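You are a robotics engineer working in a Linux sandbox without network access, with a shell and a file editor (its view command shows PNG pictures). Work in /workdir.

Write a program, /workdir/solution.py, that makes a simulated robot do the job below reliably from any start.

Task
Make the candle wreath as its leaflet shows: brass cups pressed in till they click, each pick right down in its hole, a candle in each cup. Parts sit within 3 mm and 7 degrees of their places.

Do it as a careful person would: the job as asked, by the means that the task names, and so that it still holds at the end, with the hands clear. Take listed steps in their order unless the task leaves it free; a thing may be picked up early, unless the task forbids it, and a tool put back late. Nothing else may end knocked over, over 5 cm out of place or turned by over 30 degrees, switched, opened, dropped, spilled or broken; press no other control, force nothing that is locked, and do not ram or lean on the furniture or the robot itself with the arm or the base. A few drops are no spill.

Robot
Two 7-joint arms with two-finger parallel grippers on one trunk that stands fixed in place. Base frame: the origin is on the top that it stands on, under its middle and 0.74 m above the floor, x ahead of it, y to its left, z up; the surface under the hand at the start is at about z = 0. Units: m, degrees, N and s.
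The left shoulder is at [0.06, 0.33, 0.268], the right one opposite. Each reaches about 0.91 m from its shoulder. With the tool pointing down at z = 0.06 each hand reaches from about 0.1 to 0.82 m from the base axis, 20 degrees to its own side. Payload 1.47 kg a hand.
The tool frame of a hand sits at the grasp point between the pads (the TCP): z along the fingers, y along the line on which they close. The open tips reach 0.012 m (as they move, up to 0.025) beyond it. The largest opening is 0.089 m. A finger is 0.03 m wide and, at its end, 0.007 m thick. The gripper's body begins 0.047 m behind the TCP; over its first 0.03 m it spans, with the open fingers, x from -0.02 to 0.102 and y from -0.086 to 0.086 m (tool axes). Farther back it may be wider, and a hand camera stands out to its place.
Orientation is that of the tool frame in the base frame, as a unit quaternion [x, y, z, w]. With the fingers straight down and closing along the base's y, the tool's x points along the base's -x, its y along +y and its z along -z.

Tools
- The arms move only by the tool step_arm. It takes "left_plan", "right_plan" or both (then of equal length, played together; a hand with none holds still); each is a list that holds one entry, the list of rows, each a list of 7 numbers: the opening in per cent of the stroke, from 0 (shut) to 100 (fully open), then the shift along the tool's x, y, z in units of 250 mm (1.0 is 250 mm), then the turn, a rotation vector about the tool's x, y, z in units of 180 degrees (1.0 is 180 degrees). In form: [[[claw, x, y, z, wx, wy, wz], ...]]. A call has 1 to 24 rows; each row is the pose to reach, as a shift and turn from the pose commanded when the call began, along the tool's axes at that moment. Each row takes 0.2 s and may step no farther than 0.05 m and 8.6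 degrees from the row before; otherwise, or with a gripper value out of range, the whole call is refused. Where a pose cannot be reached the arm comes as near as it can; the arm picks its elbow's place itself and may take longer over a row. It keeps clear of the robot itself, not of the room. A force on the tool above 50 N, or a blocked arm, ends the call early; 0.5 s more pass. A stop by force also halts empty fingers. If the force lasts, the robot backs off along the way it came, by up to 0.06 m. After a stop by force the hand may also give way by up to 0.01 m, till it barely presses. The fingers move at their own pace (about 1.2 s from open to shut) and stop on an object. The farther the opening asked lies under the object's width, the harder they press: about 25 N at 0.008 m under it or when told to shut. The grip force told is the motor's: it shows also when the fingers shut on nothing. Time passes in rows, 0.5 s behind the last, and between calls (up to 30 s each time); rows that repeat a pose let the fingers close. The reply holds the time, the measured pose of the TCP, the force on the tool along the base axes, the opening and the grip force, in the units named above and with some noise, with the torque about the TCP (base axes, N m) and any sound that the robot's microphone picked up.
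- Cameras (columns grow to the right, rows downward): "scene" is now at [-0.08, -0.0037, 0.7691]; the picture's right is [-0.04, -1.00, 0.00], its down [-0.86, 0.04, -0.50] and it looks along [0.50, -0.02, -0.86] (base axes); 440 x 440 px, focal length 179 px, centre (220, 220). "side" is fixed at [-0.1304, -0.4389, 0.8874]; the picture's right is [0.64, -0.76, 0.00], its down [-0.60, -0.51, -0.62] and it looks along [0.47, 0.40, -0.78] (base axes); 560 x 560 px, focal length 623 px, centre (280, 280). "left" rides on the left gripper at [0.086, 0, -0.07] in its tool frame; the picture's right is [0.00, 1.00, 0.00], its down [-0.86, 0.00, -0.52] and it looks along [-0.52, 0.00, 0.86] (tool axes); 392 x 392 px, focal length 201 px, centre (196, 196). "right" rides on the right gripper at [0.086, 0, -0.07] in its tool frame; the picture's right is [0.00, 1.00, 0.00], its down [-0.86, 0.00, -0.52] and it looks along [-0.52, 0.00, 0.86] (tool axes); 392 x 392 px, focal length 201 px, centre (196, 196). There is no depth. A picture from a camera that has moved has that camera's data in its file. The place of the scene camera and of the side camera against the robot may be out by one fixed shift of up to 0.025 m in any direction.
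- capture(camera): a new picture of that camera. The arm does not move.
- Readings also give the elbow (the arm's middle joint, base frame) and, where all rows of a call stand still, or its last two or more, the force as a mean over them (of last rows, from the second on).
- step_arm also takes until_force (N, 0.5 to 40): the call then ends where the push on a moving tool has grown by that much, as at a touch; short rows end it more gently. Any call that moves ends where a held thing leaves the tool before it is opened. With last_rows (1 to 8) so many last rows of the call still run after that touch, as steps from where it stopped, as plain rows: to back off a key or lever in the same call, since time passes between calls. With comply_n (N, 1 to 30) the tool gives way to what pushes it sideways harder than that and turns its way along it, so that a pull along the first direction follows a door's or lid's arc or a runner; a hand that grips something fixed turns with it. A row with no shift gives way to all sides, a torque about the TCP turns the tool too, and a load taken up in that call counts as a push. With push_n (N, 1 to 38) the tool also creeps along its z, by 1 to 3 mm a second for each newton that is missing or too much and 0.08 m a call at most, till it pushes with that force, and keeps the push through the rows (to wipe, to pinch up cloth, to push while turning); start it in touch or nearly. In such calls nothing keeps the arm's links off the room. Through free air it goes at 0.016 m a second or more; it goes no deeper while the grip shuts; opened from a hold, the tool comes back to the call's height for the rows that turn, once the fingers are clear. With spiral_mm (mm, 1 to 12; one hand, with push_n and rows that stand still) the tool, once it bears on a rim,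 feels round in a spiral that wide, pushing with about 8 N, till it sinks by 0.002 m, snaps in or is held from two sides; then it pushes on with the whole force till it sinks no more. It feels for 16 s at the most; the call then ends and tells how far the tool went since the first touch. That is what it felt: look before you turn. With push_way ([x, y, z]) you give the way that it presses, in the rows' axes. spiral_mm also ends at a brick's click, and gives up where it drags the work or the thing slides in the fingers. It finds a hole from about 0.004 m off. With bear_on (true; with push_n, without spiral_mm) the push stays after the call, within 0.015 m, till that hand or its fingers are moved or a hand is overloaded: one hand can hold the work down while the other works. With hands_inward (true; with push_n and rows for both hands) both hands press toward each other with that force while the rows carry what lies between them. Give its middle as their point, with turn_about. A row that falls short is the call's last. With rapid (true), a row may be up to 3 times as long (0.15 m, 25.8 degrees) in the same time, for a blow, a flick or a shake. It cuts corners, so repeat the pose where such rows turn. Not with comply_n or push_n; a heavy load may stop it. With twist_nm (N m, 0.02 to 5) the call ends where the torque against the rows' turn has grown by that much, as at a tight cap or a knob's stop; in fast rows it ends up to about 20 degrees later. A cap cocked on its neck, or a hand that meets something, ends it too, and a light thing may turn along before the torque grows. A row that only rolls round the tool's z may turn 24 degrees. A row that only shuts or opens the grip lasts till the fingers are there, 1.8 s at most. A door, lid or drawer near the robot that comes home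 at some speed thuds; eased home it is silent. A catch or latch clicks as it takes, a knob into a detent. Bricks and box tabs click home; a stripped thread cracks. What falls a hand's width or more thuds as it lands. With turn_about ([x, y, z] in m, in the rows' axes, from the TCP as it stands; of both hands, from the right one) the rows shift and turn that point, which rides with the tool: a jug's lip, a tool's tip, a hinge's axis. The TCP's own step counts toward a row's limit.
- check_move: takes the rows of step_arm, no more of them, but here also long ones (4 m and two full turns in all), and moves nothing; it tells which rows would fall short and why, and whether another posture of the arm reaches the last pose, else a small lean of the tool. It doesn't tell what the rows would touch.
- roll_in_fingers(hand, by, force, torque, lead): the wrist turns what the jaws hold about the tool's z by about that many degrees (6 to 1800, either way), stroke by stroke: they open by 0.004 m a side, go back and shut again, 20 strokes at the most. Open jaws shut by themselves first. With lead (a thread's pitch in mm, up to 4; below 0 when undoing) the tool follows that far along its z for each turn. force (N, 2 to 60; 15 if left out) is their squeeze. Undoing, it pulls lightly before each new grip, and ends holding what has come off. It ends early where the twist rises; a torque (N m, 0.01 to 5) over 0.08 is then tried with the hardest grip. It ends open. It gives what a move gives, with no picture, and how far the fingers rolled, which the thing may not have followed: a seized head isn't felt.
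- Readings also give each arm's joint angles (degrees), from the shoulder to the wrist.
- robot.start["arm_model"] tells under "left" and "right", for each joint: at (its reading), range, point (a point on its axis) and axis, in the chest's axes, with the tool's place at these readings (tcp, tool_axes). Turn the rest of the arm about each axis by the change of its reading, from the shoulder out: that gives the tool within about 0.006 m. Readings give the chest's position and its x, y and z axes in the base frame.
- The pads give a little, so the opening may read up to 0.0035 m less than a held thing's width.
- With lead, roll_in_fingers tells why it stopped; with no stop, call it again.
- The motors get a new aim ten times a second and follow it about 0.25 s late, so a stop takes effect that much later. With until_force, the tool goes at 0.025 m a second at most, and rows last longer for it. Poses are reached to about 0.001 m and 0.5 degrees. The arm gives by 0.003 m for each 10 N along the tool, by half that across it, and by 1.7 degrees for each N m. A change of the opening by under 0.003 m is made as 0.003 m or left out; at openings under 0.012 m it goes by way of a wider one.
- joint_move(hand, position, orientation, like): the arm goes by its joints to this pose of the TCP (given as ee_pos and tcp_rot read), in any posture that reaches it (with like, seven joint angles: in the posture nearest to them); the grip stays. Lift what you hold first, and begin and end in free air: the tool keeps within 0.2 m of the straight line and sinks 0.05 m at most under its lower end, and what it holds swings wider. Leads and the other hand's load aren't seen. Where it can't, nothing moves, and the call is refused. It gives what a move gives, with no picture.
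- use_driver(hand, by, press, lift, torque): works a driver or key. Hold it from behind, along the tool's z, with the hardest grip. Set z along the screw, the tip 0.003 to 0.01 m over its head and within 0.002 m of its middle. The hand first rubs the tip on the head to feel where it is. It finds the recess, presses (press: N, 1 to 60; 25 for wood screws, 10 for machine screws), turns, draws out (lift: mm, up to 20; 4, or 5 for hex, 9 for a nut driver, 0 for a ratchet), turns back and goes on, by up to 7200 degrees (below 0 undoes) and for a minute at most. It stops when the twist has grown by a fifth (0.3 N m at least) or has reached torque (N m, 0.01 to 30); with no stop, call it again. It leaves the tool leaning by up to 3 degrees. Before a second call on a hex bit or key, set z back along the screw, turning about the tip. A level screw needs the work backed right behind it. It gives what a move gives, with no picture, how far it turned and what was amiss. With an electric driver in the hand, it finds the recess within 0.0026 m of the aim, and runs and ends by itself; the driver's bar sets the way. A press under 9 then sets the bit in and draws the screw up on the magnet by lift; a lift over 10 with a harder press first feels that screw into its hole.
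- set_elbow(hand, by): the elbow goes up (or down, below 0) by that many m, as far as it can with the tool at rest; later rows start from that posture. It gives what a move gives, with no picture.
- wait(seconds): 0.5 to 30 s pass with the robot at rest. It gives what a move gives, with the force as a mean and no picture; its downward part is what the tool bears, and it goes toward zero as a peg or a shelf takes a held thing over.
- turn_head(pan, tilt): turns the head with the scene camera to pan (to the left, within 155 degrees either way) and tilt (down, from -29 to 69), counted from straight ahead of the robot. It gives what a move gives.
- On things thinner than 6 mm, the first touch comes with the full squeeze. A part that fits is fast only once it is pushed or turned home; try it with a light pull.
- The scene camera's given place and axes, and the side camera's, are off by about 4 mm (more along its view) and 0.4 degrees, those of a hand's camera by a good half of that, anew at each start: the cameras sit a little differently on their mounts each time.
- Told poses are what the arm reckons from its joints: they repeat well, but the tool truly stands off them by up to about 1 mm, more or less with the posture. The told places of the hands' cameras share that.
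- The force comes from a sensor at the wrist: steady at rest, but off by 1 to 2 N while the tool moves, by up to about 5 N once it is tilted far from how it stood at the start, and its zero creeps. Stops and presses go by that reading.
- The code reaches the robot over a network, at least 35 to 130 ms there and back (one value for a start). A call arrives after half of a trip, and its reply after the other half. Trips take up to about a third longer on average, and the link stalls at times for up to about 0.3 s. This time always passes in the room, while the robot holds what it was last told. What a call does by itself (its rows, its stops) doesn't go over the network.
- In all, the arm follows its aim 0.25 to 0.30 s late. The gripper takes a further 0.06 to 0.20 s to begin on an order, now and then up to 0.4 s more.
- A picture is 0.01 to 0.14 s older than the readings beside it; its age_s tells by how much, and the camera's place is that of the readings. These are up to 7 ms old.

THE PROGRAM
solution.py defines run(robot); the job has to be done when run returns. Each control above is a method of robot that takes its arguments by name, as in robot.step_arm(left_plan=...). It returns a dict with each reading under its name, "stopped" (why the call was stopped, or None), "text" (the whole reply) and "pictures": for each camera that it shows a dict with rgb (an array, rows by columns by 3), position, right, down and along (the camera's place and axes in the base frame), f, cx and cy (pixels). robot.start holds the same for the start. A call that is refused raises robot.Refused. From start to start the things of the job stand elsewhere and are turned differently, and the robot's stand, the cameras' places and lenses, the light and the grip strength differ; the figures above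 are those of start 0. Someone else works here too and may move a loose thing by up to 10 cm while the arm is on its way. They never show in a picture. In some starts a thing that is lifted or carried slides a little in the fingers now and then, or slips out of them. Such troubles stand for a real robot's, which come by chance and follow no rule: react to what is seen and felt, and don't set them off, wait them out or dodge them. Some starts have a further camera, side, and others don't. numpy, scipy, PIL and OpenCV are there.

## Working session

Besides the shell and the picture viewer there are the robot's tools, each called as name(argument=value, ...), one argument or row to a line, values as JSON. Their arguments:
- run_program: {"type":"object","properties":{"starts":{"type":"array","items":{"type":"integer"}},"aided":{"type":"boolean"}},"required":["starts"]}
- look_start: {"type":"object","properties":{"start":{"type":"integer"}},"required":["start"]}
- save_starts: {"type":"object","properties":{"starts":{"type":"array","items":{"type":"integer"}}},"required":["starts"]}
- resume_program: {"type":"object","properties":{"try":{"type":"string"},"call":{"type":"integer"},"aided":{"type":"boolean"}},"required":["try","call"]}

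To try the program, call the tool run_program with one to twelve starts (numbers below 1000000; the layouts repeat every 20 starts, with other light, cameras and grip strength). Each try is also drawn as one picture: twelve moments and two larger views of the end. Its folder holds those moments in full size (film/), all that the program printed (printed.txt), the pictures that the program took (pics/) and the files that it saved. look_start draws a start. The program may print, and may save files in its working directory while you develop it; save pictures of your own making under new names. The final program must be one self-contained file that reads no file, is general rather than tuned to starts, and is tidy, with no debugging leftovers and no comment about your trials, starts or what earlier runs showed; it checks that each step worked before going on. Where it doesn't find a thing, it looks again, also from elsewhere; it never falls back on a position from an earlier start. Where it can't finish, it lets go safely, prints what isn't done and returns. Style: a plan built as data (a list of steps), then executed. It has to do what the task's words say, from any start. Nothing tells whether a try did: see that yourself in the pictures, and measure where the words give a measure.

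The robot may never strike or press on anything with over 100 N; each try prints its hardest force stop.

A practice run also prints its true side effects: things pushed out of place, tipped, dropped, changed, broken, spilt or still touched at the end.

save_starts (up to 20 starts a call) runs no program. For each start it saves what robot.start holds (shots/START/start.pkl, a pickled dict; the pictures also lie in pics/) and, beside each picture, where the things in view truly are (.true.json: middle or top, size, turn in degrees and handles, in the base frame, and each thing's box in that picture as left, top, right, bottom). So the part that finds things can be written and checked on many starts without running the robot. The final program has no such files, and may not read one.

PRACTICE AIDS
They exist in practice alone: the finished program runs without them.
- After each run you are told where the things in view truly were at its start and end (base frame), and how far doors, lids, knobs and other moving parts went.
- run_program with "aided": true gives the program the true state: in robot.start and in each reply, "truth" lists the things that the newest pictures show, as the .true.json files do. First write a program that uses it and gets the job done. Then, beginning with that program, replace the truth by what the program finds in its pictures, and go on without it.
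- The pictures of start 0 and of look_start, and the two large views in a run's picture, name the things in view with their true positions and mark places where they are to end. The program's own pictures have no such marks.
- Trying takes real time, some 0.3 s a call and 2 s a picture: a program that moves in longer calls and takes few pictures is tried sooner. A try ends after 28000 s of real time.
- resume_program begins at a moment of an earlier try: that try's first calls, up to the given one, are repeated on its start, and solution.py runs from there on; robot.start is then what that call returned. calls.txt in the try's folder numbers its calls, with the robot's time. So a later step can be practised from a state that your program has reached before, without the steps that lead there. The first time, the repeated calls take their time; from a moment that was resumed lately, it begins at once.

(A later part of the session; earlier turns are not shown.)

View /workdir/v/end_019.png

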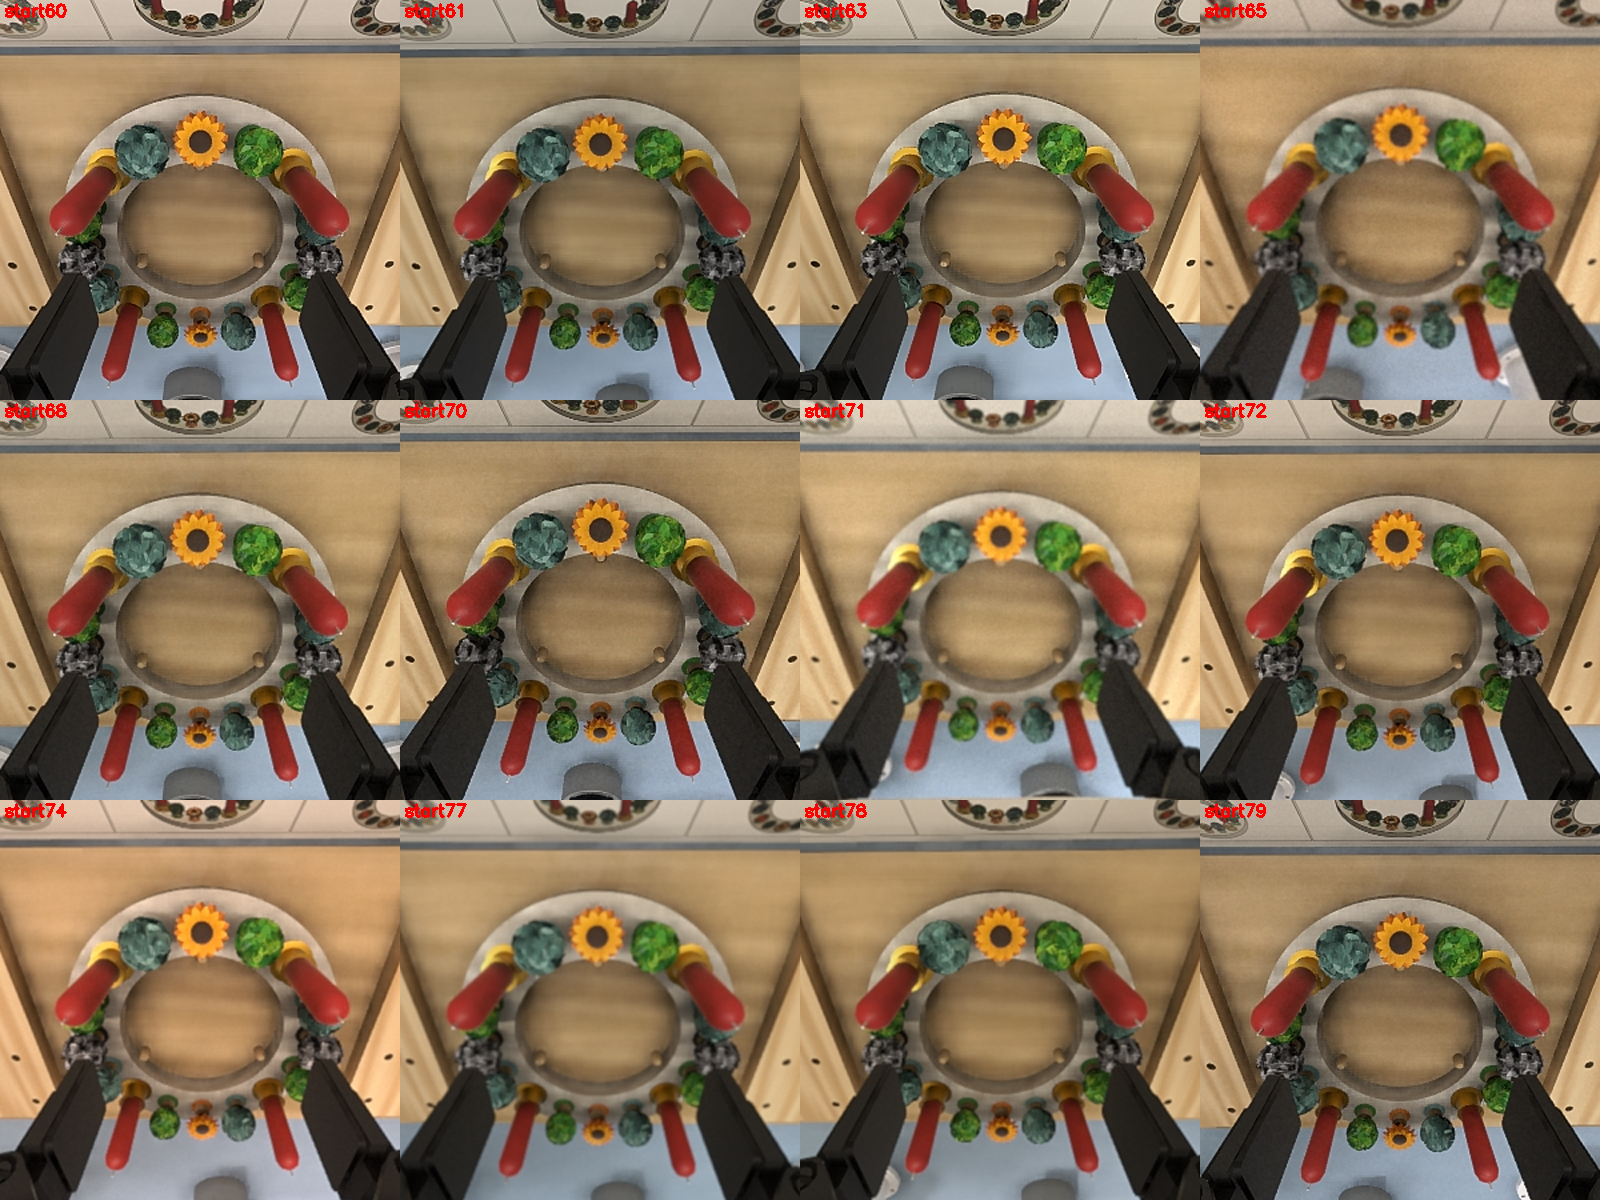

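run_program(
  starts=[62,64,66,67,69,73,75,76,81,88,91,98],
)

```text
start 62: the program ran to its end; ended at 782 s after 399 calls; force stops 0; side effects: none; picture: runs/020_start62/film.png
truly, at the start (base frame, m): red candle middle [0.485, -0.245, 0.055], turned -90.0 degrees; boxwood pick middle [0.275, -0.245, 0.045], turned -90.0 degrees; sunflower pick middle [0.415, -0.175, 0.039], turned -90.0 degrees; eucalyptus pick middle [0.345, -0.245, 0.045], turned -90.0 degrees; red candle middle [0.485, -0.175, 0.055], turned -90.0 degrees; boxwood pick middle [0.275, -0.175, 0.045], turned -90.0 degrees; check pompom pick middle [0.415, -0.245, 0.045], turned -90.0 degrees; eucalyptus pick middle [0.345, -0.175, 0.045], turned -90.0 degrees; red candle middle [0.485, 0.315, 0.055], turned -90.0 degrees; boxwood pick middle [0.275, 0.315, 0.045], turned -90.0 degrees; sunflower pick middle [0.415, 0.245, 0.039], turned -90.0 degrees; eucalyptus pick middle [0.345, 0.315, 0.045], turned -90.0 degrees; red candle middle [0.485, 0.245, 0.055], turned -90.0 degrees; boxwood pick middle [0.275, 0.245, 0.045], turned -90.0 degrees; check pompom pick middle [0.415, 0.315, 0.045], turned -90.0 degrees; eucalyptus pick middle [0.345, 0.245, 0.045], turned -90.0 degrees
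truly, at the end (base frame, m): red candle middle [0.459, -0.044, 0.085], turned -90.0 degrees; boxwood pick middle [0.483, -0.008, 0.049], turned -69.0 degrees; sunflower pick middle [0.269, 0.035, 0.043], turned -172.0 degrees; eucalyptus pick middle [0.423, -0.068, 0.049], turned -61.0 degrees; red candle middle [0.302, -0.044, 0.085], turned -90.0 degrees; boxwood pick middle [0.338, -0.068, 0.049], turned -97.0 degrees; check pompom pick middle [0.38, -0.076, 0.049], turned -90.0 degrees; eucalyptus pick middle [0.278, -0.008, 0.049], turned -121.0 degrees; red candle middle [0.302, 0.112, 0.085], turned -90.0 degrees; boxwood pick middle [0.277, 0.077, 0.049], turned -52.0 degrees; sunflower pick middle [0.491, 0.035, 0.043], turned -1.0 degrees; eucalyptus pick middle [0.337, 0.137, 0.049], turned -61.0 degrees; red candle middle [0.459, 0.113, 0.085], turned -90.0 degrees; boxwood pick middle [0.423, 0.137, 0.049], turned -97.0 degrees; check pompom pick middle [0.38, 0.145, 0.049], turned -90.0 degrees; eucalyptus pick middle [0.483, 0.078, 0.049], turned -120.0 degrees

start 64: the program ran to its end; ended at 864 s after 439 calls; force stops 0; side effects: none; picture: runs/020_start64/film.png
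truly, at the start (base frame, m): red candle middle [0.485, -0.245, 0.055], turned -90.0 degrees; boxwood pick middle [0.275, -0.245, 0.045], turned -90.0 degrees; sunflower pick middle [0.415, -0.175, 0.039], turned -90.0 degrees; eucalyptus pick middle [0.345, -0.245, 0.045], turned -90.0 degrees; red candle middle [0.485, -0.175, 0.055], turned -90.0 degrees; boxwood pick middle [0.275, -0.175, 0.045], turned -90.0 degrees; check pompom pick middle [0.415, -0.245, 0.045], turned -90.0 degrees; eucalyptus pick middle [0.345, -0.175, 0.045], turned -90.0 degrees; red candle middle [0.485, 0.315, 0.055], turned -90.0 degrees; boxwood pick middle [0.275, 0.315, 0.045], turned -90.0 degrees; sunflower pick middle [0.415, 0.245, 0.039], turned -90.0 degrees; eucalyptus pick middle [0.345, 0.315, 0.045], turned -90.0 degrees; red candle middle [0.485, 0.245, 0.055], turned -90.0 degrees; boxwood pick middle [0.275, 0.245, 0.045], turned -90.0 degrees; check pompom pick middle [0.415, 0.315, 0.045], turned -90.0 degrees; eucalyptus pick middle [0.345, 0.245, 0.045], turned -90.0 degrees
truly, at the end (base frame, m): red candle middle [0.459, -0.043, 0.085], turned -90.0 degrees; boxwood pick middle [0.482, -0.008, 0.049], turned -44.0 degrees; sunflower pick middle [0.491, 0.035, 0.043], turned -7.0 degrees; eucalyptus pick middle [0.422, -0.068, 0.049], turned -60.0 degrees; red candle middle [0.302, -0.042, 0.085], turned -90.0 degrees; boxwood pick middle [0.338, -0.067, 0.049], turned -98.0 degrees; check pompom pick middle [0.38, -0.075, 0.049], turned -90.0 degrees; eucalyptus pick middle [0.278, -0.007, 0.049], turned -120.0 degrees; red candle middle [0.302, 0.114, 0.085], turned -90.0 degrees; boxwood pick middle [0.278, 0.078, 0.049], turned -52.0 degrees; sunflower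 pick middle [0.27, 0.035, 0.043], turned -7.0 degrees; eucalyptus pick middle [0.338, 0.138, 0.049], turned -60.0 degrees; red candle middle [0.459, 0.114, 0.085], turned -90.0 degrees; boxwood pick middle [0.423, 0.138, 0.049], turned -98.0 degrees; check pompom pick middle [0.38, 0.146, 0.049], turned -171.0 degrees; eucalyptus pick middle [0.483, 0.078, 0.049], turned -119.0 degrees

start 66: the program ran to its end; ended at 779 s after 398 calls; force stops 0; side effects: none; picture: runs/020_start66/film.png
truly, at the start (base frame, m): red candle middle [0.485, -0.245, 0.055], turned -90.0 degrees; boxwood pick middle [0.275, -0.245, 0.045], turned -90.0 degrees; sunflower pick middle [0.415, -0.175, 0.039], turned -90.0 degrees; eucalyptus pick middle [0.345, -0.245, 0.045], turned -90.0 degrees; red candle middle [0.485, -0.175, 0.055], turned -90.0 degrees; boxwood pick middle [0.275, -0.175, 0.045], turned -90.0 degrees; check pompom pick middle [0.415, -0.245, 0.045], turned -90.0 degrees; eucalyptus pick middle [0.345, -0.175, 0.045], turned -90.0 degrees; red candle middle [0.485, 0.315, 0.055], turned -90.0 degrees; boxwood pick middle [0.275, 0.315, 0.045], turned -90.0 degrees; sunflower pick middle [0.415, 0.245, 0.039], turned -90.0 degrees; eucalyptus pick middle [0.345, 0.315, 0.045], turned -90.0 degrees; red candle middle [0.485, 0.245, 0.055], turned -90.0 degrees; boxwood pick middle [0.275, 0.245, 0.045], turned -90.0 degrees; check pompom pick middle [0.415, 0.315, 0.045], turned -90.0 degrees; eucalyptus pick middle [0.345, 0.245, 0.045], turned -90.0 degrees
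truly, at the end (base frame, m): red candle middle [0.458, -0.042, 0.085], turned -90.0 degrees; boxwood pick middle [0.481, -0.006, 0.049], turned -44.0 degrees; sunflower pick middle [0.268, 0.036, 0.043], turned -172.0 degrees; eucalyptus pick middle [0.422, -0.067, 0.049], turned -61.0 degrees; red candle middle [0.301, -0.043, 0.085], turned -90.0 degrees; boxwood pick middle [0.337, -0.067, 0.049], turned -97.0 degrees; check pompom pick middle [0.379, -0.075, 0.049], turned -90.0 degrees; eucalyptus pick middle [0.277, -0.008, 0.049], turned -120.0 degrees; red candle middle [0.301, 0.114, 0.085], turned -90.0 degrees; boxwood pick middle [0.276, 0.078, 0.049], turned -52.0 degrees; sunflower pick middle [0.49, 0.036, 0.043], turned -172.0 degrees; eucalyptus pick middle [0.336, 0.137, 0.049], turned -61.0 degrees; red candle middle [0.458, 0.114, 0.085], turned -90.0 degrees; boxwood pick middle [0.421, 0.138, 0.049], turned -97.0 degrees; check pompom pick middle [0.378, 0.146, 0.049], turned -90.0 degrees; eucalyptus pick middle [0.481, 0.078, 0.049], turned -120.0 degrees

start 67: the program ran to its end; ended at 1526 s after 774 calls; force stops 0; side effects: none; picture: runs/020_start67/film.png
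truly, at the start (base frame, m): red candle middle [0.485, -0.245, 0.055], turned -90.0 degrees; boxwood pick middle [0.275, -0.245, 0.045], turned -90.0 degrees; sunflower pick middle [0.415, -0.175, 0.039], turned -90.0 degrees; eucalyptus pick middle [0.345, -0.245, 0.045], turned -90.0 degrees; red candle middle [0.485, -0.175, 0.055], turned -90.0 degrees; boxwood pick middle [0.275, -0.175, 0.045], turned -90.0 degrees; check pompom pick middle [0.415, -0.245, 0.045], turned -90.0 degrees; eucalyptus pick middle [0.345, -0.175, 0.045], turned -90.0 degrees; red candle middle [0.485, 0.315, 0.055], turned -90.0 degrees; boxwood pick middle [0.275, 0.315, 0.045], turned -90.0 degrees; sunflower pick middle [0.415, 0.245, 0.039], turned -90.0 degrees; eucalyptus pick middle [0.345, 0.315, 0.045], turned -90.0 degrees; red candle middle [0.485, 0.245, 0.055], turned -90.0 degrees; boxwood pick middle [0.275, 0.245, 0.045], turned -90.0 degrees; check pompom pick middle [0.415, 0.315, 0.045], turned -90.0 degrees; eucalyptus pick middle [0.345, 0.245, 0.045], turned -90.0 degrees
truly, at the end (base frame, m): red candle middle [0.485, -0.245, 0.055], turned -90.0 degrees; boxwood pick middle [0.481, -0.007, 0.049], turned -92.0 degrees; sunflower pick middle [0.268, 0.036, 0.043], turned -173.0 degrees; eucalyptus pick middle [0.422, -0.066, 0.049], turned -91.0 degrees; red candle middle [0.301, -0.042, 0.085], turned -96.0 degrees; boxwood pick middle [0.336, -0.066, 0.049], turned -97.0 degrees; check pompom pick middle [0.379, -0.075, 0.049], turned -90.0 degrees; eucalyptus pick middle [0.276, -0.006, 0.049], turned -120.0 degrees; red candle middle [0.301, 0.115, 0.085], turned -90.0 degrees; boxwood pick middle [0.276, 0.078, 0.049], turned -52.0 degrees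; sunflower pick middle [0.49, 0.036, 0.043], turned 0.0 degrees; eucalyptus pick middle [0.337, 0.138, 0.049], turned -60.0 degrees; red candle middle [0.458, 0.114, 0.085], turned -90.0 degrees; boxwood pick middle [0.421, 0.139, 0.049], turned -98.0 degrees; check pompom pick middle [0.379, 0.146, 0.049], turned -90.0 degrees; eucalyptus pick middle [0.482, 0.078, 0.049], turned -120.0 degrees
Setback: the brass cup doesn't sit right.
Setback: the brass cup doesn't sit right.
Not done: the brass cup at hole 14.
Not done: the candle at hole 14.

start 69: the program ran to its end; ended at 847 s after 416 calls; force stops 0; side effects: none; picture: runs/020_start69/film.png
truly, at the start (base frame, m): red candle middle [0.485, -0.345, 0.055], turned -90.0 degrees; boxwood pick middle [0.275, -0.345, 0.045], turned -90.0 degrees; sunflower pick middle [0.415, -0.275, 0.039], turned -90.0 degrees; eucalyptus pick middle [0.345, -0.345, 0.045], turned -90.0 degrees; red candle middle [0.485, -0.275, 0.055], turned -90.0 degrees; boxwood pick middle [0.275, -0.275, 0.045], turned -90.0 degrees; check pompom pick middle [0.415, -0.345, 0.045], turned -90.0 degrees; eucalyptus pick middle [0.345, -0.275, 0.045], turned -90.0 degrees; red candle middle [0.485, 0.215, 0.055], turned -90.0 degrees; boxwood pick middle [0.275, 0.215, 0.045], turned -90.0 degrees; sunflower pick middle [0.415, 0.145, 0.039], turned -90.0 degrees; eucalyptus pick middle [0.345, 0.215, 0.045], turned -90.0 degrees; red candle middle [0.485, 0.145, 0.055], turned -90.0 degrees; boxwood pick middle [0.275, 0.145, 0.045], turned -90.0 degrees; check pompom pick middle [0.415, 0.215, 0.045], turned -90.0 degrees; eucalyptus pick middle [0.345, 0.145, 0.045], turned -90.0 degrees
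truly, at the end (base frame, m): red candle middle [0.459, -0.143, 0.085], turned -90.0 degrees; boxwood pick middle [0.482, -0.107, 0.049], turned -44.0 degrees; sunflower pick middle [0.269, -0.065, 0.043], turned -8.0 degrees; eucalyptus pick middle [0.423, -0.167, 0.049], turned -60.0 degrees; red candle middle [0.302, -0.143, 0.085], turned -90.0 degrees; boxwood pick middle [0.337, -0.167, 0.049], turned -98.0 degrees; check pompom pick middle [0.38, -0.176, 0.049], turned -90.0 degrees; eucalyptus pick middle [0.278, -0.107, 0.049], turned -120.0 degrees; red candle middle [0.301, 0.013, 0.085], turned -90.0 degrees; boxwood pick middle [0.278, -0.023, 0.049], turned -44.0 degrees; sunflower pick middle [0.491, -0.065, 0.043], turned 180.0 degrees; eucalyptus pick middle [0.338, 0.037, 0.049], turned -61.0 degrees; red candle middle [0.459, 0.014, 0.085], turned -90.0 degrees; boxwood pick middle [0.422, 0.037, 0.049], turned -98.0 degrees; check pompom pick middle [0.38, 0.046, 0.049], turned -90.0 degrees; eucalyptus pick middle [0.483, -0.023, 0.049], turned -120.0 degrees
Setback: the fingers met something on their way to the brass cup.
Setback: the brass cup doesn't sit right.

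start 73: the program ran to its end; ended at 749 s after 392 calls; force stops 0; side effects: none; picture: runs/020_start73/film.png
truly, at the start (base frame, m): red candle middle [0.485, -0.245, 0.055], turned -90.0 degrees; boxwood pick middle [0.275, -0.245, 0.045], turned -90.0 degrees; sunflower pick middle [0.415, -0.175, 0.039], turned -90.0 degrees; eucalyptus pick middle [0.345, -0.245, 0.045], turned -90.0 degrees; red candle middle [0.485, -0.175, 0.055], turned -90.0 degrees; boxwood pick middle [0.275, -0.175, 0.045], turned -90.0 degrees; check pompom pick middle [0.415, -0.245, 0.045], turned -90.0 degrees; eucalyptus pick middle [0.345, -0.175, 0.045], turned -90.0 degrees; red candle middle [0.485, 0.315, 0.055], turned -90.0 degrees; boxwood pick middle [0.275, 0.315, 0.045], turned -90.0 degrees; sunflower pick middle [0.415, 0.245, 0.039], turned -90.0 degrees; eucalyptus pick middle [0.345, 0.315, 0.045], turned -90.0 degrees; red candle middle [0.485, 0.245, 0.055], turned -90.0 degrees; boxwood pick middle [0.275, 0.245, 0.045], turned -90.0 degrees; check pompom pick middle [0.415, 0.315, 0.045], turned -90.0 degrees; eucalyptus pick middle [0.345, 0.245, 0.045], turned -90.0 degrees
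truly, at the end (base frame, m): red candle middle [0.459, -0.042, 0.085], turned -90.0 degrees; boxwood pick middle [0.482, -0.007, 0.049], turned -69.0 degrees; sunflower pick middle [0.491, 0.035, 0.043], turned -8.0 degrees; eucalyptus pick middle [0.422, -0.067, 0.049], turned -61.0 degrees; red candle middle [0.302, -0.043, 0.085], turned -90.0 degrees; boxwood pick middle [0.338, -0.067, 0.049], turned -97.0 degrees; check pompom pick middle [0.38, -0.075, 0.049], turned -90.0 degrees; eucalyptus pick middle [0.278, -0.007, 0.049], turned -120.0 degrees; red candle middle [0.302, 0.114, 0.085], turned -90.0 degrees; boxwood pick middle [0.277, 0.078, 0.049], turned -52.0 degrees; sunflower pick middle [0.269, 0.035, 0.043], turned -172.0 degrees; eucalyptus pick middle [0.337, 0.138, 0.049], turned -44.0 degrees; red candle middle [0.458, 0.114, 0.085], turned -90.0 degrees; boxwood pick middle [0.422, 0.138, 0.049], turned -98.0 degrees; check pompom pick middle [0.379, 0.146, 0.049], turned -8.0 degrees; eucalyptus pick middle [0.482, 0.078, 0.049], turned -120.0 degrees
Setback: the brass cup doesn't sit right.

start 75: the program ran to its end; ended at 831 s after 419 calls; force stops 0; side effects: none; picture: runs/020_start75/film.png
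truly, at the start (base frame, m): red candle middle [0.485, -0.245, 0.055], turned -90.0 degrees; boxwood pick middle [0.275, -0.245, 0.045], turned -90.0 degrees; sunflower pick middle [0.415, -0.175, 0.039], turned -90.0 degrees; eucalyptus pick middle [0.345, -0.245, 0.045], turned -90.0 degrees; red candle middle [0.485, -0.175, 0.055], turned -90.0 degrees; boxwood pick middle [0.275, -0.175, 0.045], turned -90.0 degrees; check pompom pick middle [0.415, -0.245, 0.045], turned -90.0 degrees; eucalyptus pick middle [0.345, -0.175, 0.045], turned -90.0 degrees; red candle middle [0.485, 0.315, 0.055], turned -90.0 degrees; boxwood pick middle [0.275, 0.315, 0.045], turned -90.0 degrees; sunflower pick middle [0.415, 0.245, 0.039], turned -90.0 degrees; eucalyptus pick middle [0.345, 0.315, 0.045], turned -90.0 degrees; red candle middle [0.485, 0.245, 0.055], turned -90.0 degrees; boxwood pick middle [0.275, 0.245, 0.045], turned -90.0 degrees; check pompom pick middle [0.415, 0.315, 0.045], turned -90.0 degrees; eucalyptus pick middle [0.345, 0.245, 0.045], turned -90.0 degrees
truly, at the end (base frame, m): red candle middle [0.459, -0.043, 0.085], turned -90.0 degrees; boxwood pick middle [0.483, -0.007, 0.049], turned -44.0 degrees; sunflower pick middle [0.269, 0.035, 0.043], turned 0.0 degrees; eucalyptus pick middle [0.423, -0.067, 0.049], turned -44.0 degrees; red candle middle [0.302, -0.043, 0.085], turned -90.0 degrees; boxwood pick middle [0.337, -0.068, 0.049], turned -97.0 degrees; check pompom pick middle [0.38, -0.076, 0.049], turned -90.0 degrees; eucalyptus pick middle [0.277, -0.007, 0.049], turned -120.0 degrees; red candle middle [0.302, 0.113, 0.085], turned -90.0 degrees; boxwood pick middle [0.277, 0.077, 0.049], turned -51.0 degrees; sunflower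 pick middle [0.491, 0.035, 0.043], turned 0.0 degrees; eucalyptus pick middle [0.337, 0.137, 0.049], turned -44.0 degrees; red candle middle [0.459, 0.114, 0.085], turned -90.0 degrees; boxwood pick middle [0.422, 0.137, 0.049], turned -89.0 degrees; check pompom pick middle [0.379, 0.146, 0.049], turned -90.0 degrees; eucalyptus pick middle [0.483, 0.077, 0.049], turned -120.0 degrees
Setback: the brass cup doesn't sit right.

start 76: the program ran to its end; ended at 788 s after 401 calls; force stops 0; side effects: none; picture: runs/020_start76/film.png
truly, at the start (base frame, m): red candle middle [0.485, -0.345, 0.055], turned -90.0 degrees; boxwood pick middle [0.275, -0.345, 0.045], turned -90.0 degrees; sunflower pick middle [0.415, -0.275, 0.039], turned -90.0 degrees; eucalyptus pick middle [0.345, -0.345, 0.045], turned -90.0 degrees; red candle middle [0.485, -0.275, 0.055], turned -90.0 degrees; boxwood pick middle [0.275, -0.275, 0.045], turned -90.0 degrees; check pompom pick middle [0.415, -0.345, 0.045], turned -90.0 degrees; eucalyptus pick middle [0.345, -0.275, 0.045], turned -90.0 degrees; red candle middle [0.485, 0.215, 0.055], turned -90.0 degrees; boxwood pick middle [0.275, 0.215, 0.045], turned -90.0 degrees; sunflower pick middle [0.415, 0.145, 0.039], turned -90.0 degrees; eucalyptus pick middle [0.345, 0.215, 0.045], turned -90.0 degrees; red candle middle [0.485, 0.145, 0.055], turned -90.0 degrees; boxwood pick middle [0.275, 0.145, 0.045], turned -90.0 degrees; check pompom pick middle [0.415, 0.215, 0.045], turned -90.0 degrees; eucalyptus pick middle [0.345, 0.145, 0.045], turned -90.0 degrees
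truly, at the end (base frame, m): red candle middle [0.459, -0.144, 0.085], turned -90.0 degrees; boxwood pick middle [0.483, -0.107, 0.049], turned -42.0 degrees; sunflower pick middle [0.27, -0.065, 0.043], turned -7.0 degrees; eucalyptus pick middle [0.423, -0.168, 0.049], turned -61.0 degrees; red candle middle [0.302, -0.144, 0.085], turned -90.0 degrees; boxwood pick middle [0.338, -0.168, 0.049], turned -105.0 degrees; check pompom pick middle [0.38, -0.176, 0.049], turned -90.0 degrees; eucalyptus pick middle [0.278, -0.108, 0.049], turned -120.0 degrees; red candle middle [0.302, 0.013, 0.085], turned -90.0 degrees; boxwood pick middle [0.278, -0.023, 0.049], turned -44.0 degrees; sunflower pick middle [0.491, -0.065, 0.043], turned 0.0 degrees; eucalyptus pick middle [0.338, 0.037, 0.049], turned -45.0 degrees; red candle middle [0.459, 0.013, 0.085], turned -90.0 degrees; boxwood pick middle [0.422, 0.037, 0.049], turned -98.0 degrees; check pompom pick middle [0.38, 0.045, 0.049], turned -105.0 degrees; eucalyptus pick middle [0.483, -0.023, 0.049], turned -111.0 degrees

start 81: the program ran to its end; ended at 1436 s after 728 calls; force stops 0; side effects: none; picture: runs/020_start81/film.png
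truly, at the start (base frame, m): red candle middle [0.485, -0.245, 0.055], turned -90.0 degrees; boxwood pick middle [0.275, -0.245, 0.045], turned -90.0 degrees; sunflower pick middle [0.45, -0.132, 0.021], turned 129.0 degrees; eucalyptus pick middle [0.345, -0.245, 0.045], turned -90.0 degrees; red candle middle [0.485, -0.175, 0.055], turned -90.0 degrees; boxwood pick middle [0.275, -0.175, 0.045], turned -90.0 degrees; check pompom pick middle [0.415, -0.245, 0.045], turned -90.0 degrees; eucalyptus pick middle [0.345, -0.175, 0.045], turned -90.0 degrees; red candle middle [0.485, 0.315, 0.055], turned -90.0 degrees; boxwood pick middle [0.275, 0.315, 0.045], turned -90.0 degrees; sunflower pick middle [0.415, 0.245, 0.039], turned -90.0 degrees; eucalyptus pick middle [0.345, 0.315, 0.045], turned -90.0 degrees; red candle middle [0.485, 0.245, 0.055], turned -90.0 degrees; boxwood pick middle [0.275, 0.245, 0.045], turned -90.0 degrees; check pompom pick middle [0.415, 0.315, 0.045], turned -90.0 degrees; eucalyptus pick middle [0.345, 0.245, 0.045], turned -90.0 degrees
truly, at the end (base frame, m): red candle middle [0.485, -0.245, 0.055], turned -90.0 degrees; boxwood pick middle [0.483, -0.006, 0.049], turned -104.0 degrees; sunflower pick middle [0.269, 0.036, 0.043], turned -98.0 degrees; eucalyptus pick middle [0.423, -0.066, 0.049], turned -90.0 degrees; red candle middle [0.302, -0.042, 0.085], turned -90.0 degrees; boxwood pick middle [0.338, -0.067, 0.049], turned -98.0 degrees; check pompom pick middle [0.38, -0.075, 0.049], turned -90.0 degrees; eucalyptus pick middle [0.277, -0.007, 0.049], turned -120.0 degrees; red candle middle [0.302, 0.114, 0.085], turned -90.0 degrees; boxwood pick middle [0.277, 0.078, 0.049], turned -49.0 degrees;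 sunflower pick middle [0.491, 0.035, 0.043], turned -7.0 degrees; eucalyptus pick middle [0.337, 0.138, 0.049], turned -60.0 degrees; red candle middle [0.458, 0.114, 0.085], turned -90.0 degrees; boxwood pick middle [0.422, 0.138, 0.049], turned -97.0 degrees; check pompom pick middle [0.38, 0.146, 0.049], turned -90.0 degrees; eucalyptus pick middle [0.482, 0.078, 0.049], turned -120.0 degrees
Not done: the brass cup at hole 14.
Not done: the candle at hole 14.

start 88: the program ran to its end; ended at 937 s after 468 calls; force stops 0; side effects: none; picture: runs/020_start88/film.png
truly, at the start (base frame, m): red candle middle [0.435, -0.295, 0.055], turned -90.0 degrees; boxwood pick middle [0.225, -0.295, 0.045], turned -90.0 degrees; sunflower pick middle [0.408, -0.178, 0.021], turned 113.0 degrees; eucalyptus pick middle [0.295, -0.295, 0.045], turned -90.0 degrees; red candle middle [0.435, -0.225, 0.055], turned -90.0 degrees; boxwood pick middle [0.225, -0.225, 0.045], turned -90.0 degrees; check pompom pick middle [0.365, -0.295, 0.045], turned -90.0 degrees; eucalyptus pick middle [0.295, -0.225, 0.045], turned -90.0 degrees; red candle middle [0.435, 0.265, 0.055], turned -90.0 degrees; boxwood pick middle [0.225, 0.265, 0.045], turned -90.0 degrees; sunflower pick middle [0.365, 0.195, 0.039], turned -90.0 degrees; eucalyptus pick middle [0.295, 0.265, 0.045], turned -90.0 degrees; red candle middle [0.435, 0.195, 0.055], turned -90.0 degrees; boxwood pick middle [0.225, 0.195, 0.045], turned -90.0 degrees; check pompom pick middle [0.365, 0.265, 0.045], turned -90.0 degrees; eucalyptus pick middle [0.295, 0.195, 0.045], turned -90.0 degrees
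truly, at the end (base frame, m): red candle middle [0.409, -0.093, 0.085], turned -90.0 degrees; boxwood pick middle [0.433, -0.057, 0.049], turned -38.0 degrees; sunflower pick middle [0.22, -0.014, 0.043], turned -15.0 degrees; eucalyptus pick middle [0.373, -0.117, 0.049], turned -44.0 degrees; red candle middle [0.252, -0.092, 0.085], turned -90.0 degrees; boxwood pick middle [0.288, -0.117, 0.049], turned -105.0 degrees; check pompom pick middle [0.33, -0.125, 0.049], turned -90.0 degrees; eucalyptus pick middle [0.228, -0.056, 0.049], turned -120.0 degrees; red candle middle [0.252, 0.064, 0.085], turned -90.0 degrees; boxwood pick middle [0.228, 0.028, 0.049], turned -52.0 degrees; sunflower pick middle [0.442, -0.014, 0.043], turned -8.0 degrees; eucalyptus pick middle [0.289, 0.088, 0.049], turned -61.0 degrees; red candle middle [0.409, 0.064, 0.085], turned -90.0 degrees; boxwood pick middle [0.373, 0.088, 0.049], turned -98.0 degrees; check pompom pick middle [0.33, 0.097, 0.049], turned -90.0 degrees; eucalyptus pick middle [0.433, 0.028, 0.049], turned -119.0 degrees
Setback: the brass cup left the fingers.

start 91: the program ran to its end; ended at 893 s after 438 calls; force stops 0; side effects: none; picture: runs/020_start91/film.png
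truly, at the start (base frame, m): red candle middle [0.435, -0.195, 0.055], turned -90.0 degrees; boxwood pick middle [0.225, -0.195, 0.045], turned -90.0 degrees; sunflower pick middle [0.365, -0.125, 0.039], turned -90.0 degrees; eucalyptus pick middle [0.295, -0.195, 0.045], turned -90.0 degrees; red candle middle [0.435, -0.125, 0.055], turned -90.0 degrees; boxwood pick middle [0.225, -0.125, 0.045], turned -90.0 degrees; check pompom pick middle [0.365, -0.195, 0.045], turned -90.0 degrees; eucalyptus pick middle [0.295, -0.125, 0.045], turned -90.0 degrees; red candle middle [0.435, 0.365, 0.055], turned -90.0 degrees; boxwood pick middle [0.225, 0.365, 0.045], turned -90.0 degrees; sunflower pick middle [0.365, 0.295, 0.039], turned -90.0 degrees; eucalyptus pick middle [0.295, 0.365, 0.045], turned -90.0 degrees; red candle middle [0.435, 0.295, 0.055], turned -90.0 degrees; boxwood pick middle [0.225, 0.295, 0.045], turned -90.0 degrees; check pompom pick middle [0.365, 0.365, 0.045], turned -90.0 degrees; eucalyptus pick middle [0.295, 0.295, 0.045], turned -90.0 degrees
truly, at the end (base frame, m): red candle middle [0.408, 0.006, 0.085], turned -90.0 degrees; boxwood pick middle [0.432, 0.042, 0.049], turned -37.0 degrees; sunflower pick middle [0.441, 0.084, 0.043], turned -8.0 degrees; eucalyptus pick middle [0.372, -0.018, 0.049], turned -60.0 degrees; red candle middle [0.252, 0.006, 0.085], turned -90.0 degrees; boxwood pick middle [0.287, -0.018, 0.049], turned -98.0 degrees; check pompom pick middle [0.33, -0.027, 0.049], turned -90.0 degrees; eucalyptus pick middle [0.227, 0.042, 0.049], turned -120.0 degrees; red candle middle [0.252, 0.163, 0.085], turned -7.0 degrees; boxwood pick middle [0.228, 0.127, 0.049], turned -52.0 degrees; sunflower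 pick middle [0.219, 0.084, 0.043], turned -8.0 degrees; eucalyptus pick middle [0.288, 0.187, 0.049], turned -61.0 degrees; red candle middle [0.409, 0.163, 0.085], turned -90.0 degrees; boxwood pick middle [0.372, 0.187, 0.049], turned -97.0 degrees; check pompom pick middle [0.33, 0.195, 0.049], turned -172.0 degrees; eucalyptus pick middle [0.432, 0.127, 0.049], turned -120.0 degrees
Setback: the brass cup doesn't sit right.

start 98: the program ran to its end; ended at 765 s after 390 calls; force stops 0; side effects: none; picture: runs/020_start98/film.png
truly, at the start (base frame, m): red candle middle [0.485, -0.195, 0.055], turned -90.0 degrees; boxwood pick middle [0.275, -0.195, 0.045], turned -90.0 degrees; sunflower pick middle [0.415, -0.125, 0.039], turned -90.0 degrees; eucalyptus pick middle [0.345, -0.195, 0.045], turned -90.0 degrees; red candle middle [0.485, -0.125, 0.055], turned -90.0 degrees; boxwood pick middle [0.275, -0.125, 0.045], turned -90.0 degrees; check pompom pick middle [0.415, -0.195, 0.045], turned -90.0 degrees; eucalyptus pick middle [0.345, -0.125, 0.045], turned -90.0 degrees; red candle middle [0.485, 0.365, 0.055], turned -90.0 degrees; boxwood pick middle [0.275, 0.365, 0.045], turned -90.0 degrees; sunflower pick middle [0.415, 0.295, 0.039], turned -90.0 degrees; eucalyptus pick middle [0.345, 0.365, 0.045], turned -90.0 degrees; red candle middle [0.485, 0.295, 0.055], turned -90.0 degrees; boxwood pick middle [0.268, 0.231, 0.024], turned 84.0 degrees; check pompom pick middle [0.415, 0.365, 0.045], turned -90.0 degrees; eucalyptus pick middle [0.345, 0.295, 0.045], turned -90.0 degrees
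truly, at the end (base frame, m): red candle middle [0.459, 0.007, 0.085], turned -90.0 degrees; boxwood pick middle [0.337, -0.017, 0.049], turned -136.0 degrees; sunflower pick middle [0.269, 0.086, 0.043], turned -173.0 degrees; eucalyptus pick middle [0.423, -0.017, 0.049], turned -60.0 degrees; red candle middle [0.301, 0.007, 0.085], turned -90.0 degrees; boxwood pick middle [0.278, 0.128, 0.049], turned -60.0 degrees; check pompom pick middle [0.38, -0.026, 0.049], turned -90.0 degrees; eucalyptus pick middle [0.278, 0.043, 0.049], turned -120.0 degrees; red candle middle [0.302, 0.164, 0.085], turned -90.0 degrees; boxwood pick middle [0.423, 0.187, 0.049], turned -97.0 degrees; sunflower pick middle [0.491, 0.085, 0.043], turned 0.0 degrees; eucalyptus pick middle [0.337, 0.188, 0.049], turned -129.0 degrees; red candle middle [0.459, 0.163, 0.085], turned -90.0 degrees; boxwood pick middle [0.482, 0.043, 0.049], turned 54.0 degrees; check pompom pick middle [0.38, 0.196, 0.049], turned -90.0 degrees; eucalyptus pick middle [0.482, 0.127, 0.049], turned -69.0 degrees
```

```bash
cd /workdir; grep -h "check .*tilt" runs/01[0-5]_*/log.txt | sed 's/.*tilt //' | sort -n | uniq -c | tail -20
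```

```text
    383 0
      1 70
      4 71
      3 72
```

View /workdir/runs/020_start81/film.png

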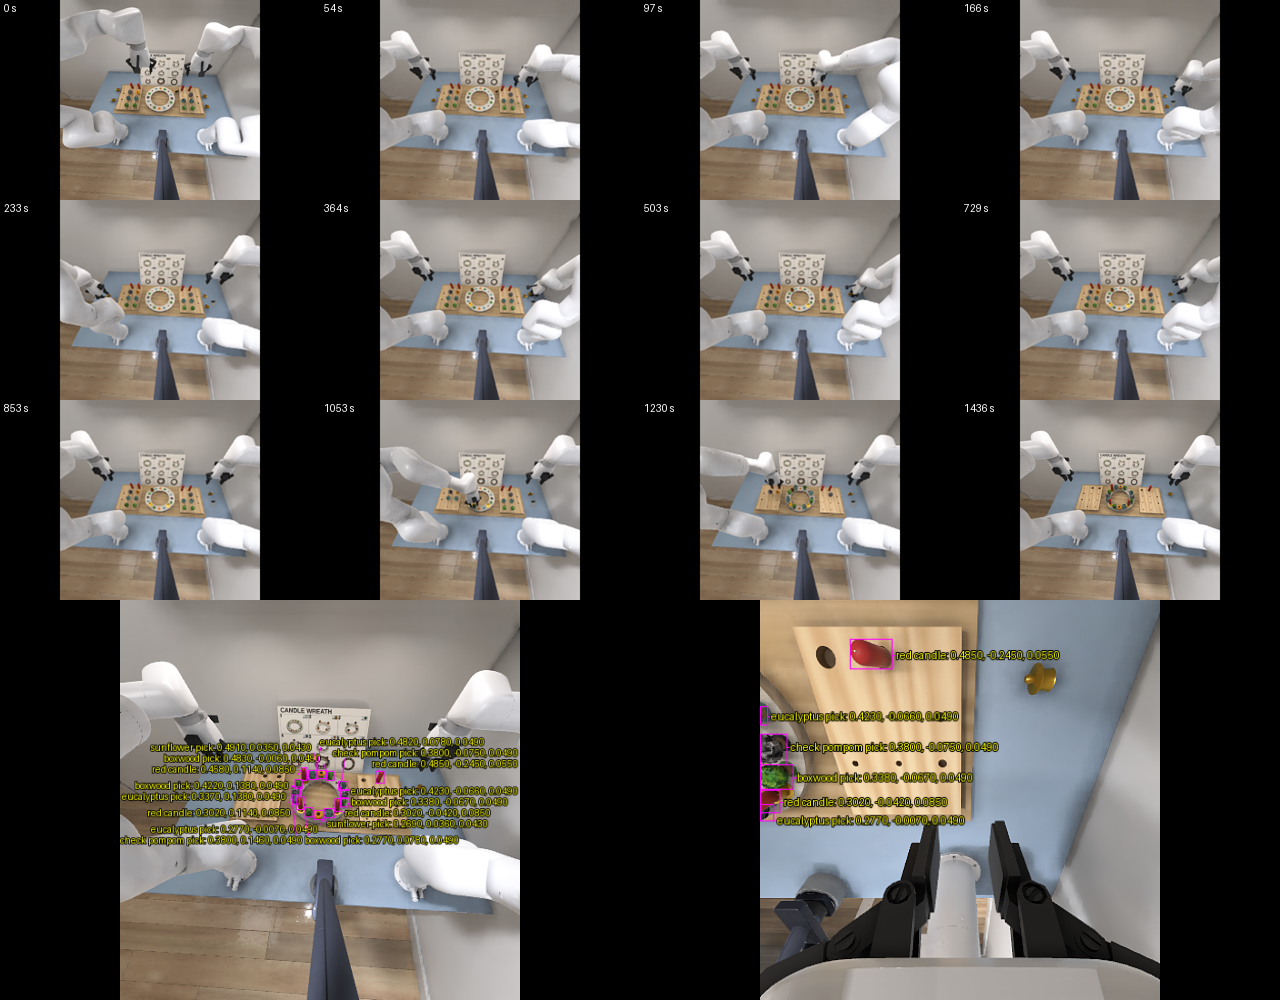

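```bash
cd /workdir; cat dev/mont2.py; ls runs/020_start81/pics/*.png | xargs -n1 basename | tr '\n' ' '; echo; ls runs/020_start67/pics/*.png | xargs -n1 basename | tr '\n' ' '; cat runs/020_start81/pics/$(ls runs/020_start81/pics | grep json | sed -n 30p)
```

```text
import sys,cv2,numpy as np,glob
run,out,*ids=sys.argv[1:]
ims=[]
for i in ids:
    f=glob.glob(f'/workdir/runs/{run}/pics/{int(i):03d}_*.png')[0]; im=cv2.imread(f); im=cv2.resize(im,(392,392)); cv2.putText(im,f.split('/')[-1],(5,15),0,0.5,(255,0,255)); ims.append(im)
ims+=[ims[0]*0]*(-len(ims)%4)
cv2.imwrite(out,np.vstack([np.hstack(ims[i:i+4]) for i in range(0,len(ims),4)]))
000_left.png 000_right.png 000_scene.png 000_side.png 009_left.png 011_left.png 014_left.png 016_left.png 021_right.png 024_right.png 026_right.png 028_right.png 032_left.png 036_left.png 039_right.png 043_right.png 047_right.png 049_right.png 052_right.png 055_right.png 057_right.png 060_right.png 064_right.png 067_right.png 070_right.png 074_left.png 077_left.png 079_left.png 082_left.png 085_left.png 088_left.png 093_right.png 110_right.png 112_right.png 117_right.png 122_left.png 138_left.png 140_left.png 142_left.png 146_left.png 161_left.png 163_left.png 165_left.png 168_left.png 177_left.png 190_left.png 197_left.png 209_right.png 222_right.png 224_right.png 228_right.png 232_right.png 245_right.png 248_right.png 250_right.png 253_right.png 260_right.png 270_right.png 283_right.png 285_right.png 289_right.png 294_right.png 307_right.png 309_right.png 314_right.png 319_right.png 332_right.png 334_right.png 338_right.png 343_right.png 356_right.png 358_right.png 363_right.png 368_right.png 381_right.png 383_right.png 387_right.png 392_right.png 405_right.png 407_right.png 412_right.png 419_right.png 431_right.png 433_right.png 437_right.png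 443_right.png 455_right.png 457_right.png 462_right.png 467_right.png 479_right.png 481_right.png 486_right.png 491_right.png 503_right.png 505_right.png 510_right.png 515_right.png 527_right.png 529_right.png 534_right.png 539_right.png 551_right.png 553_right.png 557_right.png 562_left.png 568_left.png 573_left.png 576_left.png 582_left.png 589_left.png 593_right.png 599_right.png 604_right.png 607_right.png 613_right.png 619_right.png 623_left.png 629_left.png 634_left.png 637_left.png 643_left.png 650_left.png 654_right.png 660_right.png 665_right.png 668_right.png 674_right.png 679_right.png 684_left.png 690_left.png 695_left.png 700_right.png 707_right.png 712_right.png 717_left.png 723_left.png 728_left.png 732_right.png 738_right.png 743_right.png 747_left.png 754_left.png 759_left.png 762_left.png 768_left.png 773_left.png 777_right.png 783_right.png 788_right.png 
000_left.png 000_right.png 000_scene.png 000_side.png 009_left.png 011_left.png 014_left.png 016_left.png 021_right.png 024_right.png 026_right.png 028_right.png 032_left.png 036_left.png 039_right.png 043_right.png 047_right.png 049_right.png 052_right.png 054_right.png 057_right.png 059_right.png 062_right.png 064_right.png 067_right.png 072_left.png 075_left.png 077_left.png 080_left.png 082_left.png 086_left.png 089_left.png 104_left.png 107_left.png 109_left.png 115_left.png 125_left.png 136_left.png 150_left.png 152_left.png 154_left.png 160_left.png 169_left.png 203_left.png 205_left.png 208_left.png 211_left.png 220_left.png 222_left.png 224_left.png 226_left.png 228_left.png 261_left.png 264_left.png 266_left.png 269_left.png 274_left.png 284_right.png 297_right.png 299_right.png 303_right.png 307_right.png 316_right.png 325_right.png 337_right.png 339_right.png 343_right.png 348_right.png 361_right.png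 363_right.png 367_right.png 373_right.png 385_right.png 388_right.png 392_right.png 397_right.png 410_right.png 412_right.png 416_right.png 421_right.png 433_right.png 435_right.png 439_right.png 444_right.png 457_right.png 459_right.png 463_right.png 469_right.png 481_right.png 483_right.png 487_right.png 493_right.png 505_right.png 507_right.png 511_right.png 517_right.png 529_right.png 531_right.png 535_right.png 542_right.png 554_right.png 556_right.png 560_right.png 565_right.png 578_right.png 580_right.png 584_right.png 589_right.png 602_right.png 604_right.png 608_right.png 612_left.png 618_left.png 623_left.png 626_left.png 633_left.png 638_left.png 642_right.png 648_right.png 653_right.png 656_right.png 663_right.png 668_right.png 672_left.png 678_left.png 683_left.png 686_left.png 692_left.png 698_left.png 702_right.png 708_right.png 713_right.png 716_right.png 722_right.png 727_right.png 732_left.png 738_left.png 743_left.png 748_right.png 754_right.png 759_right.png 764_left.png 771_left.png 776_left.png 780_right.png 786_right.png 791_right.png 795_left.png 801_left.png 807_left.png 810_left.png 816_left.png 821_left.png 825_right.png 831_right.png 836_right.png {"position": [0.3833, 0.5518, 0.1636], "right": [0.8635, -0.5043, 0.0014], "down": [-0.4317, -0.7378, 0.5189], "along": [-0.2607, -0.4486, -0.8549], "f": 201.1, "cx": 196.0, "cy": 196.0, "age_s": 0.048}
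```

```bash
cd /workdir; python dev/mont2.py 020_start81 v/m.png 270 283 285 289 294 307 309 314 319 332 334 338 343 356 358 363; python dev/mont2.py 020_start67 v/m2.png 325 337 339 343 348 361 363 367 373 385 388 392 397 410 412 416
```

```text
(no output)
```

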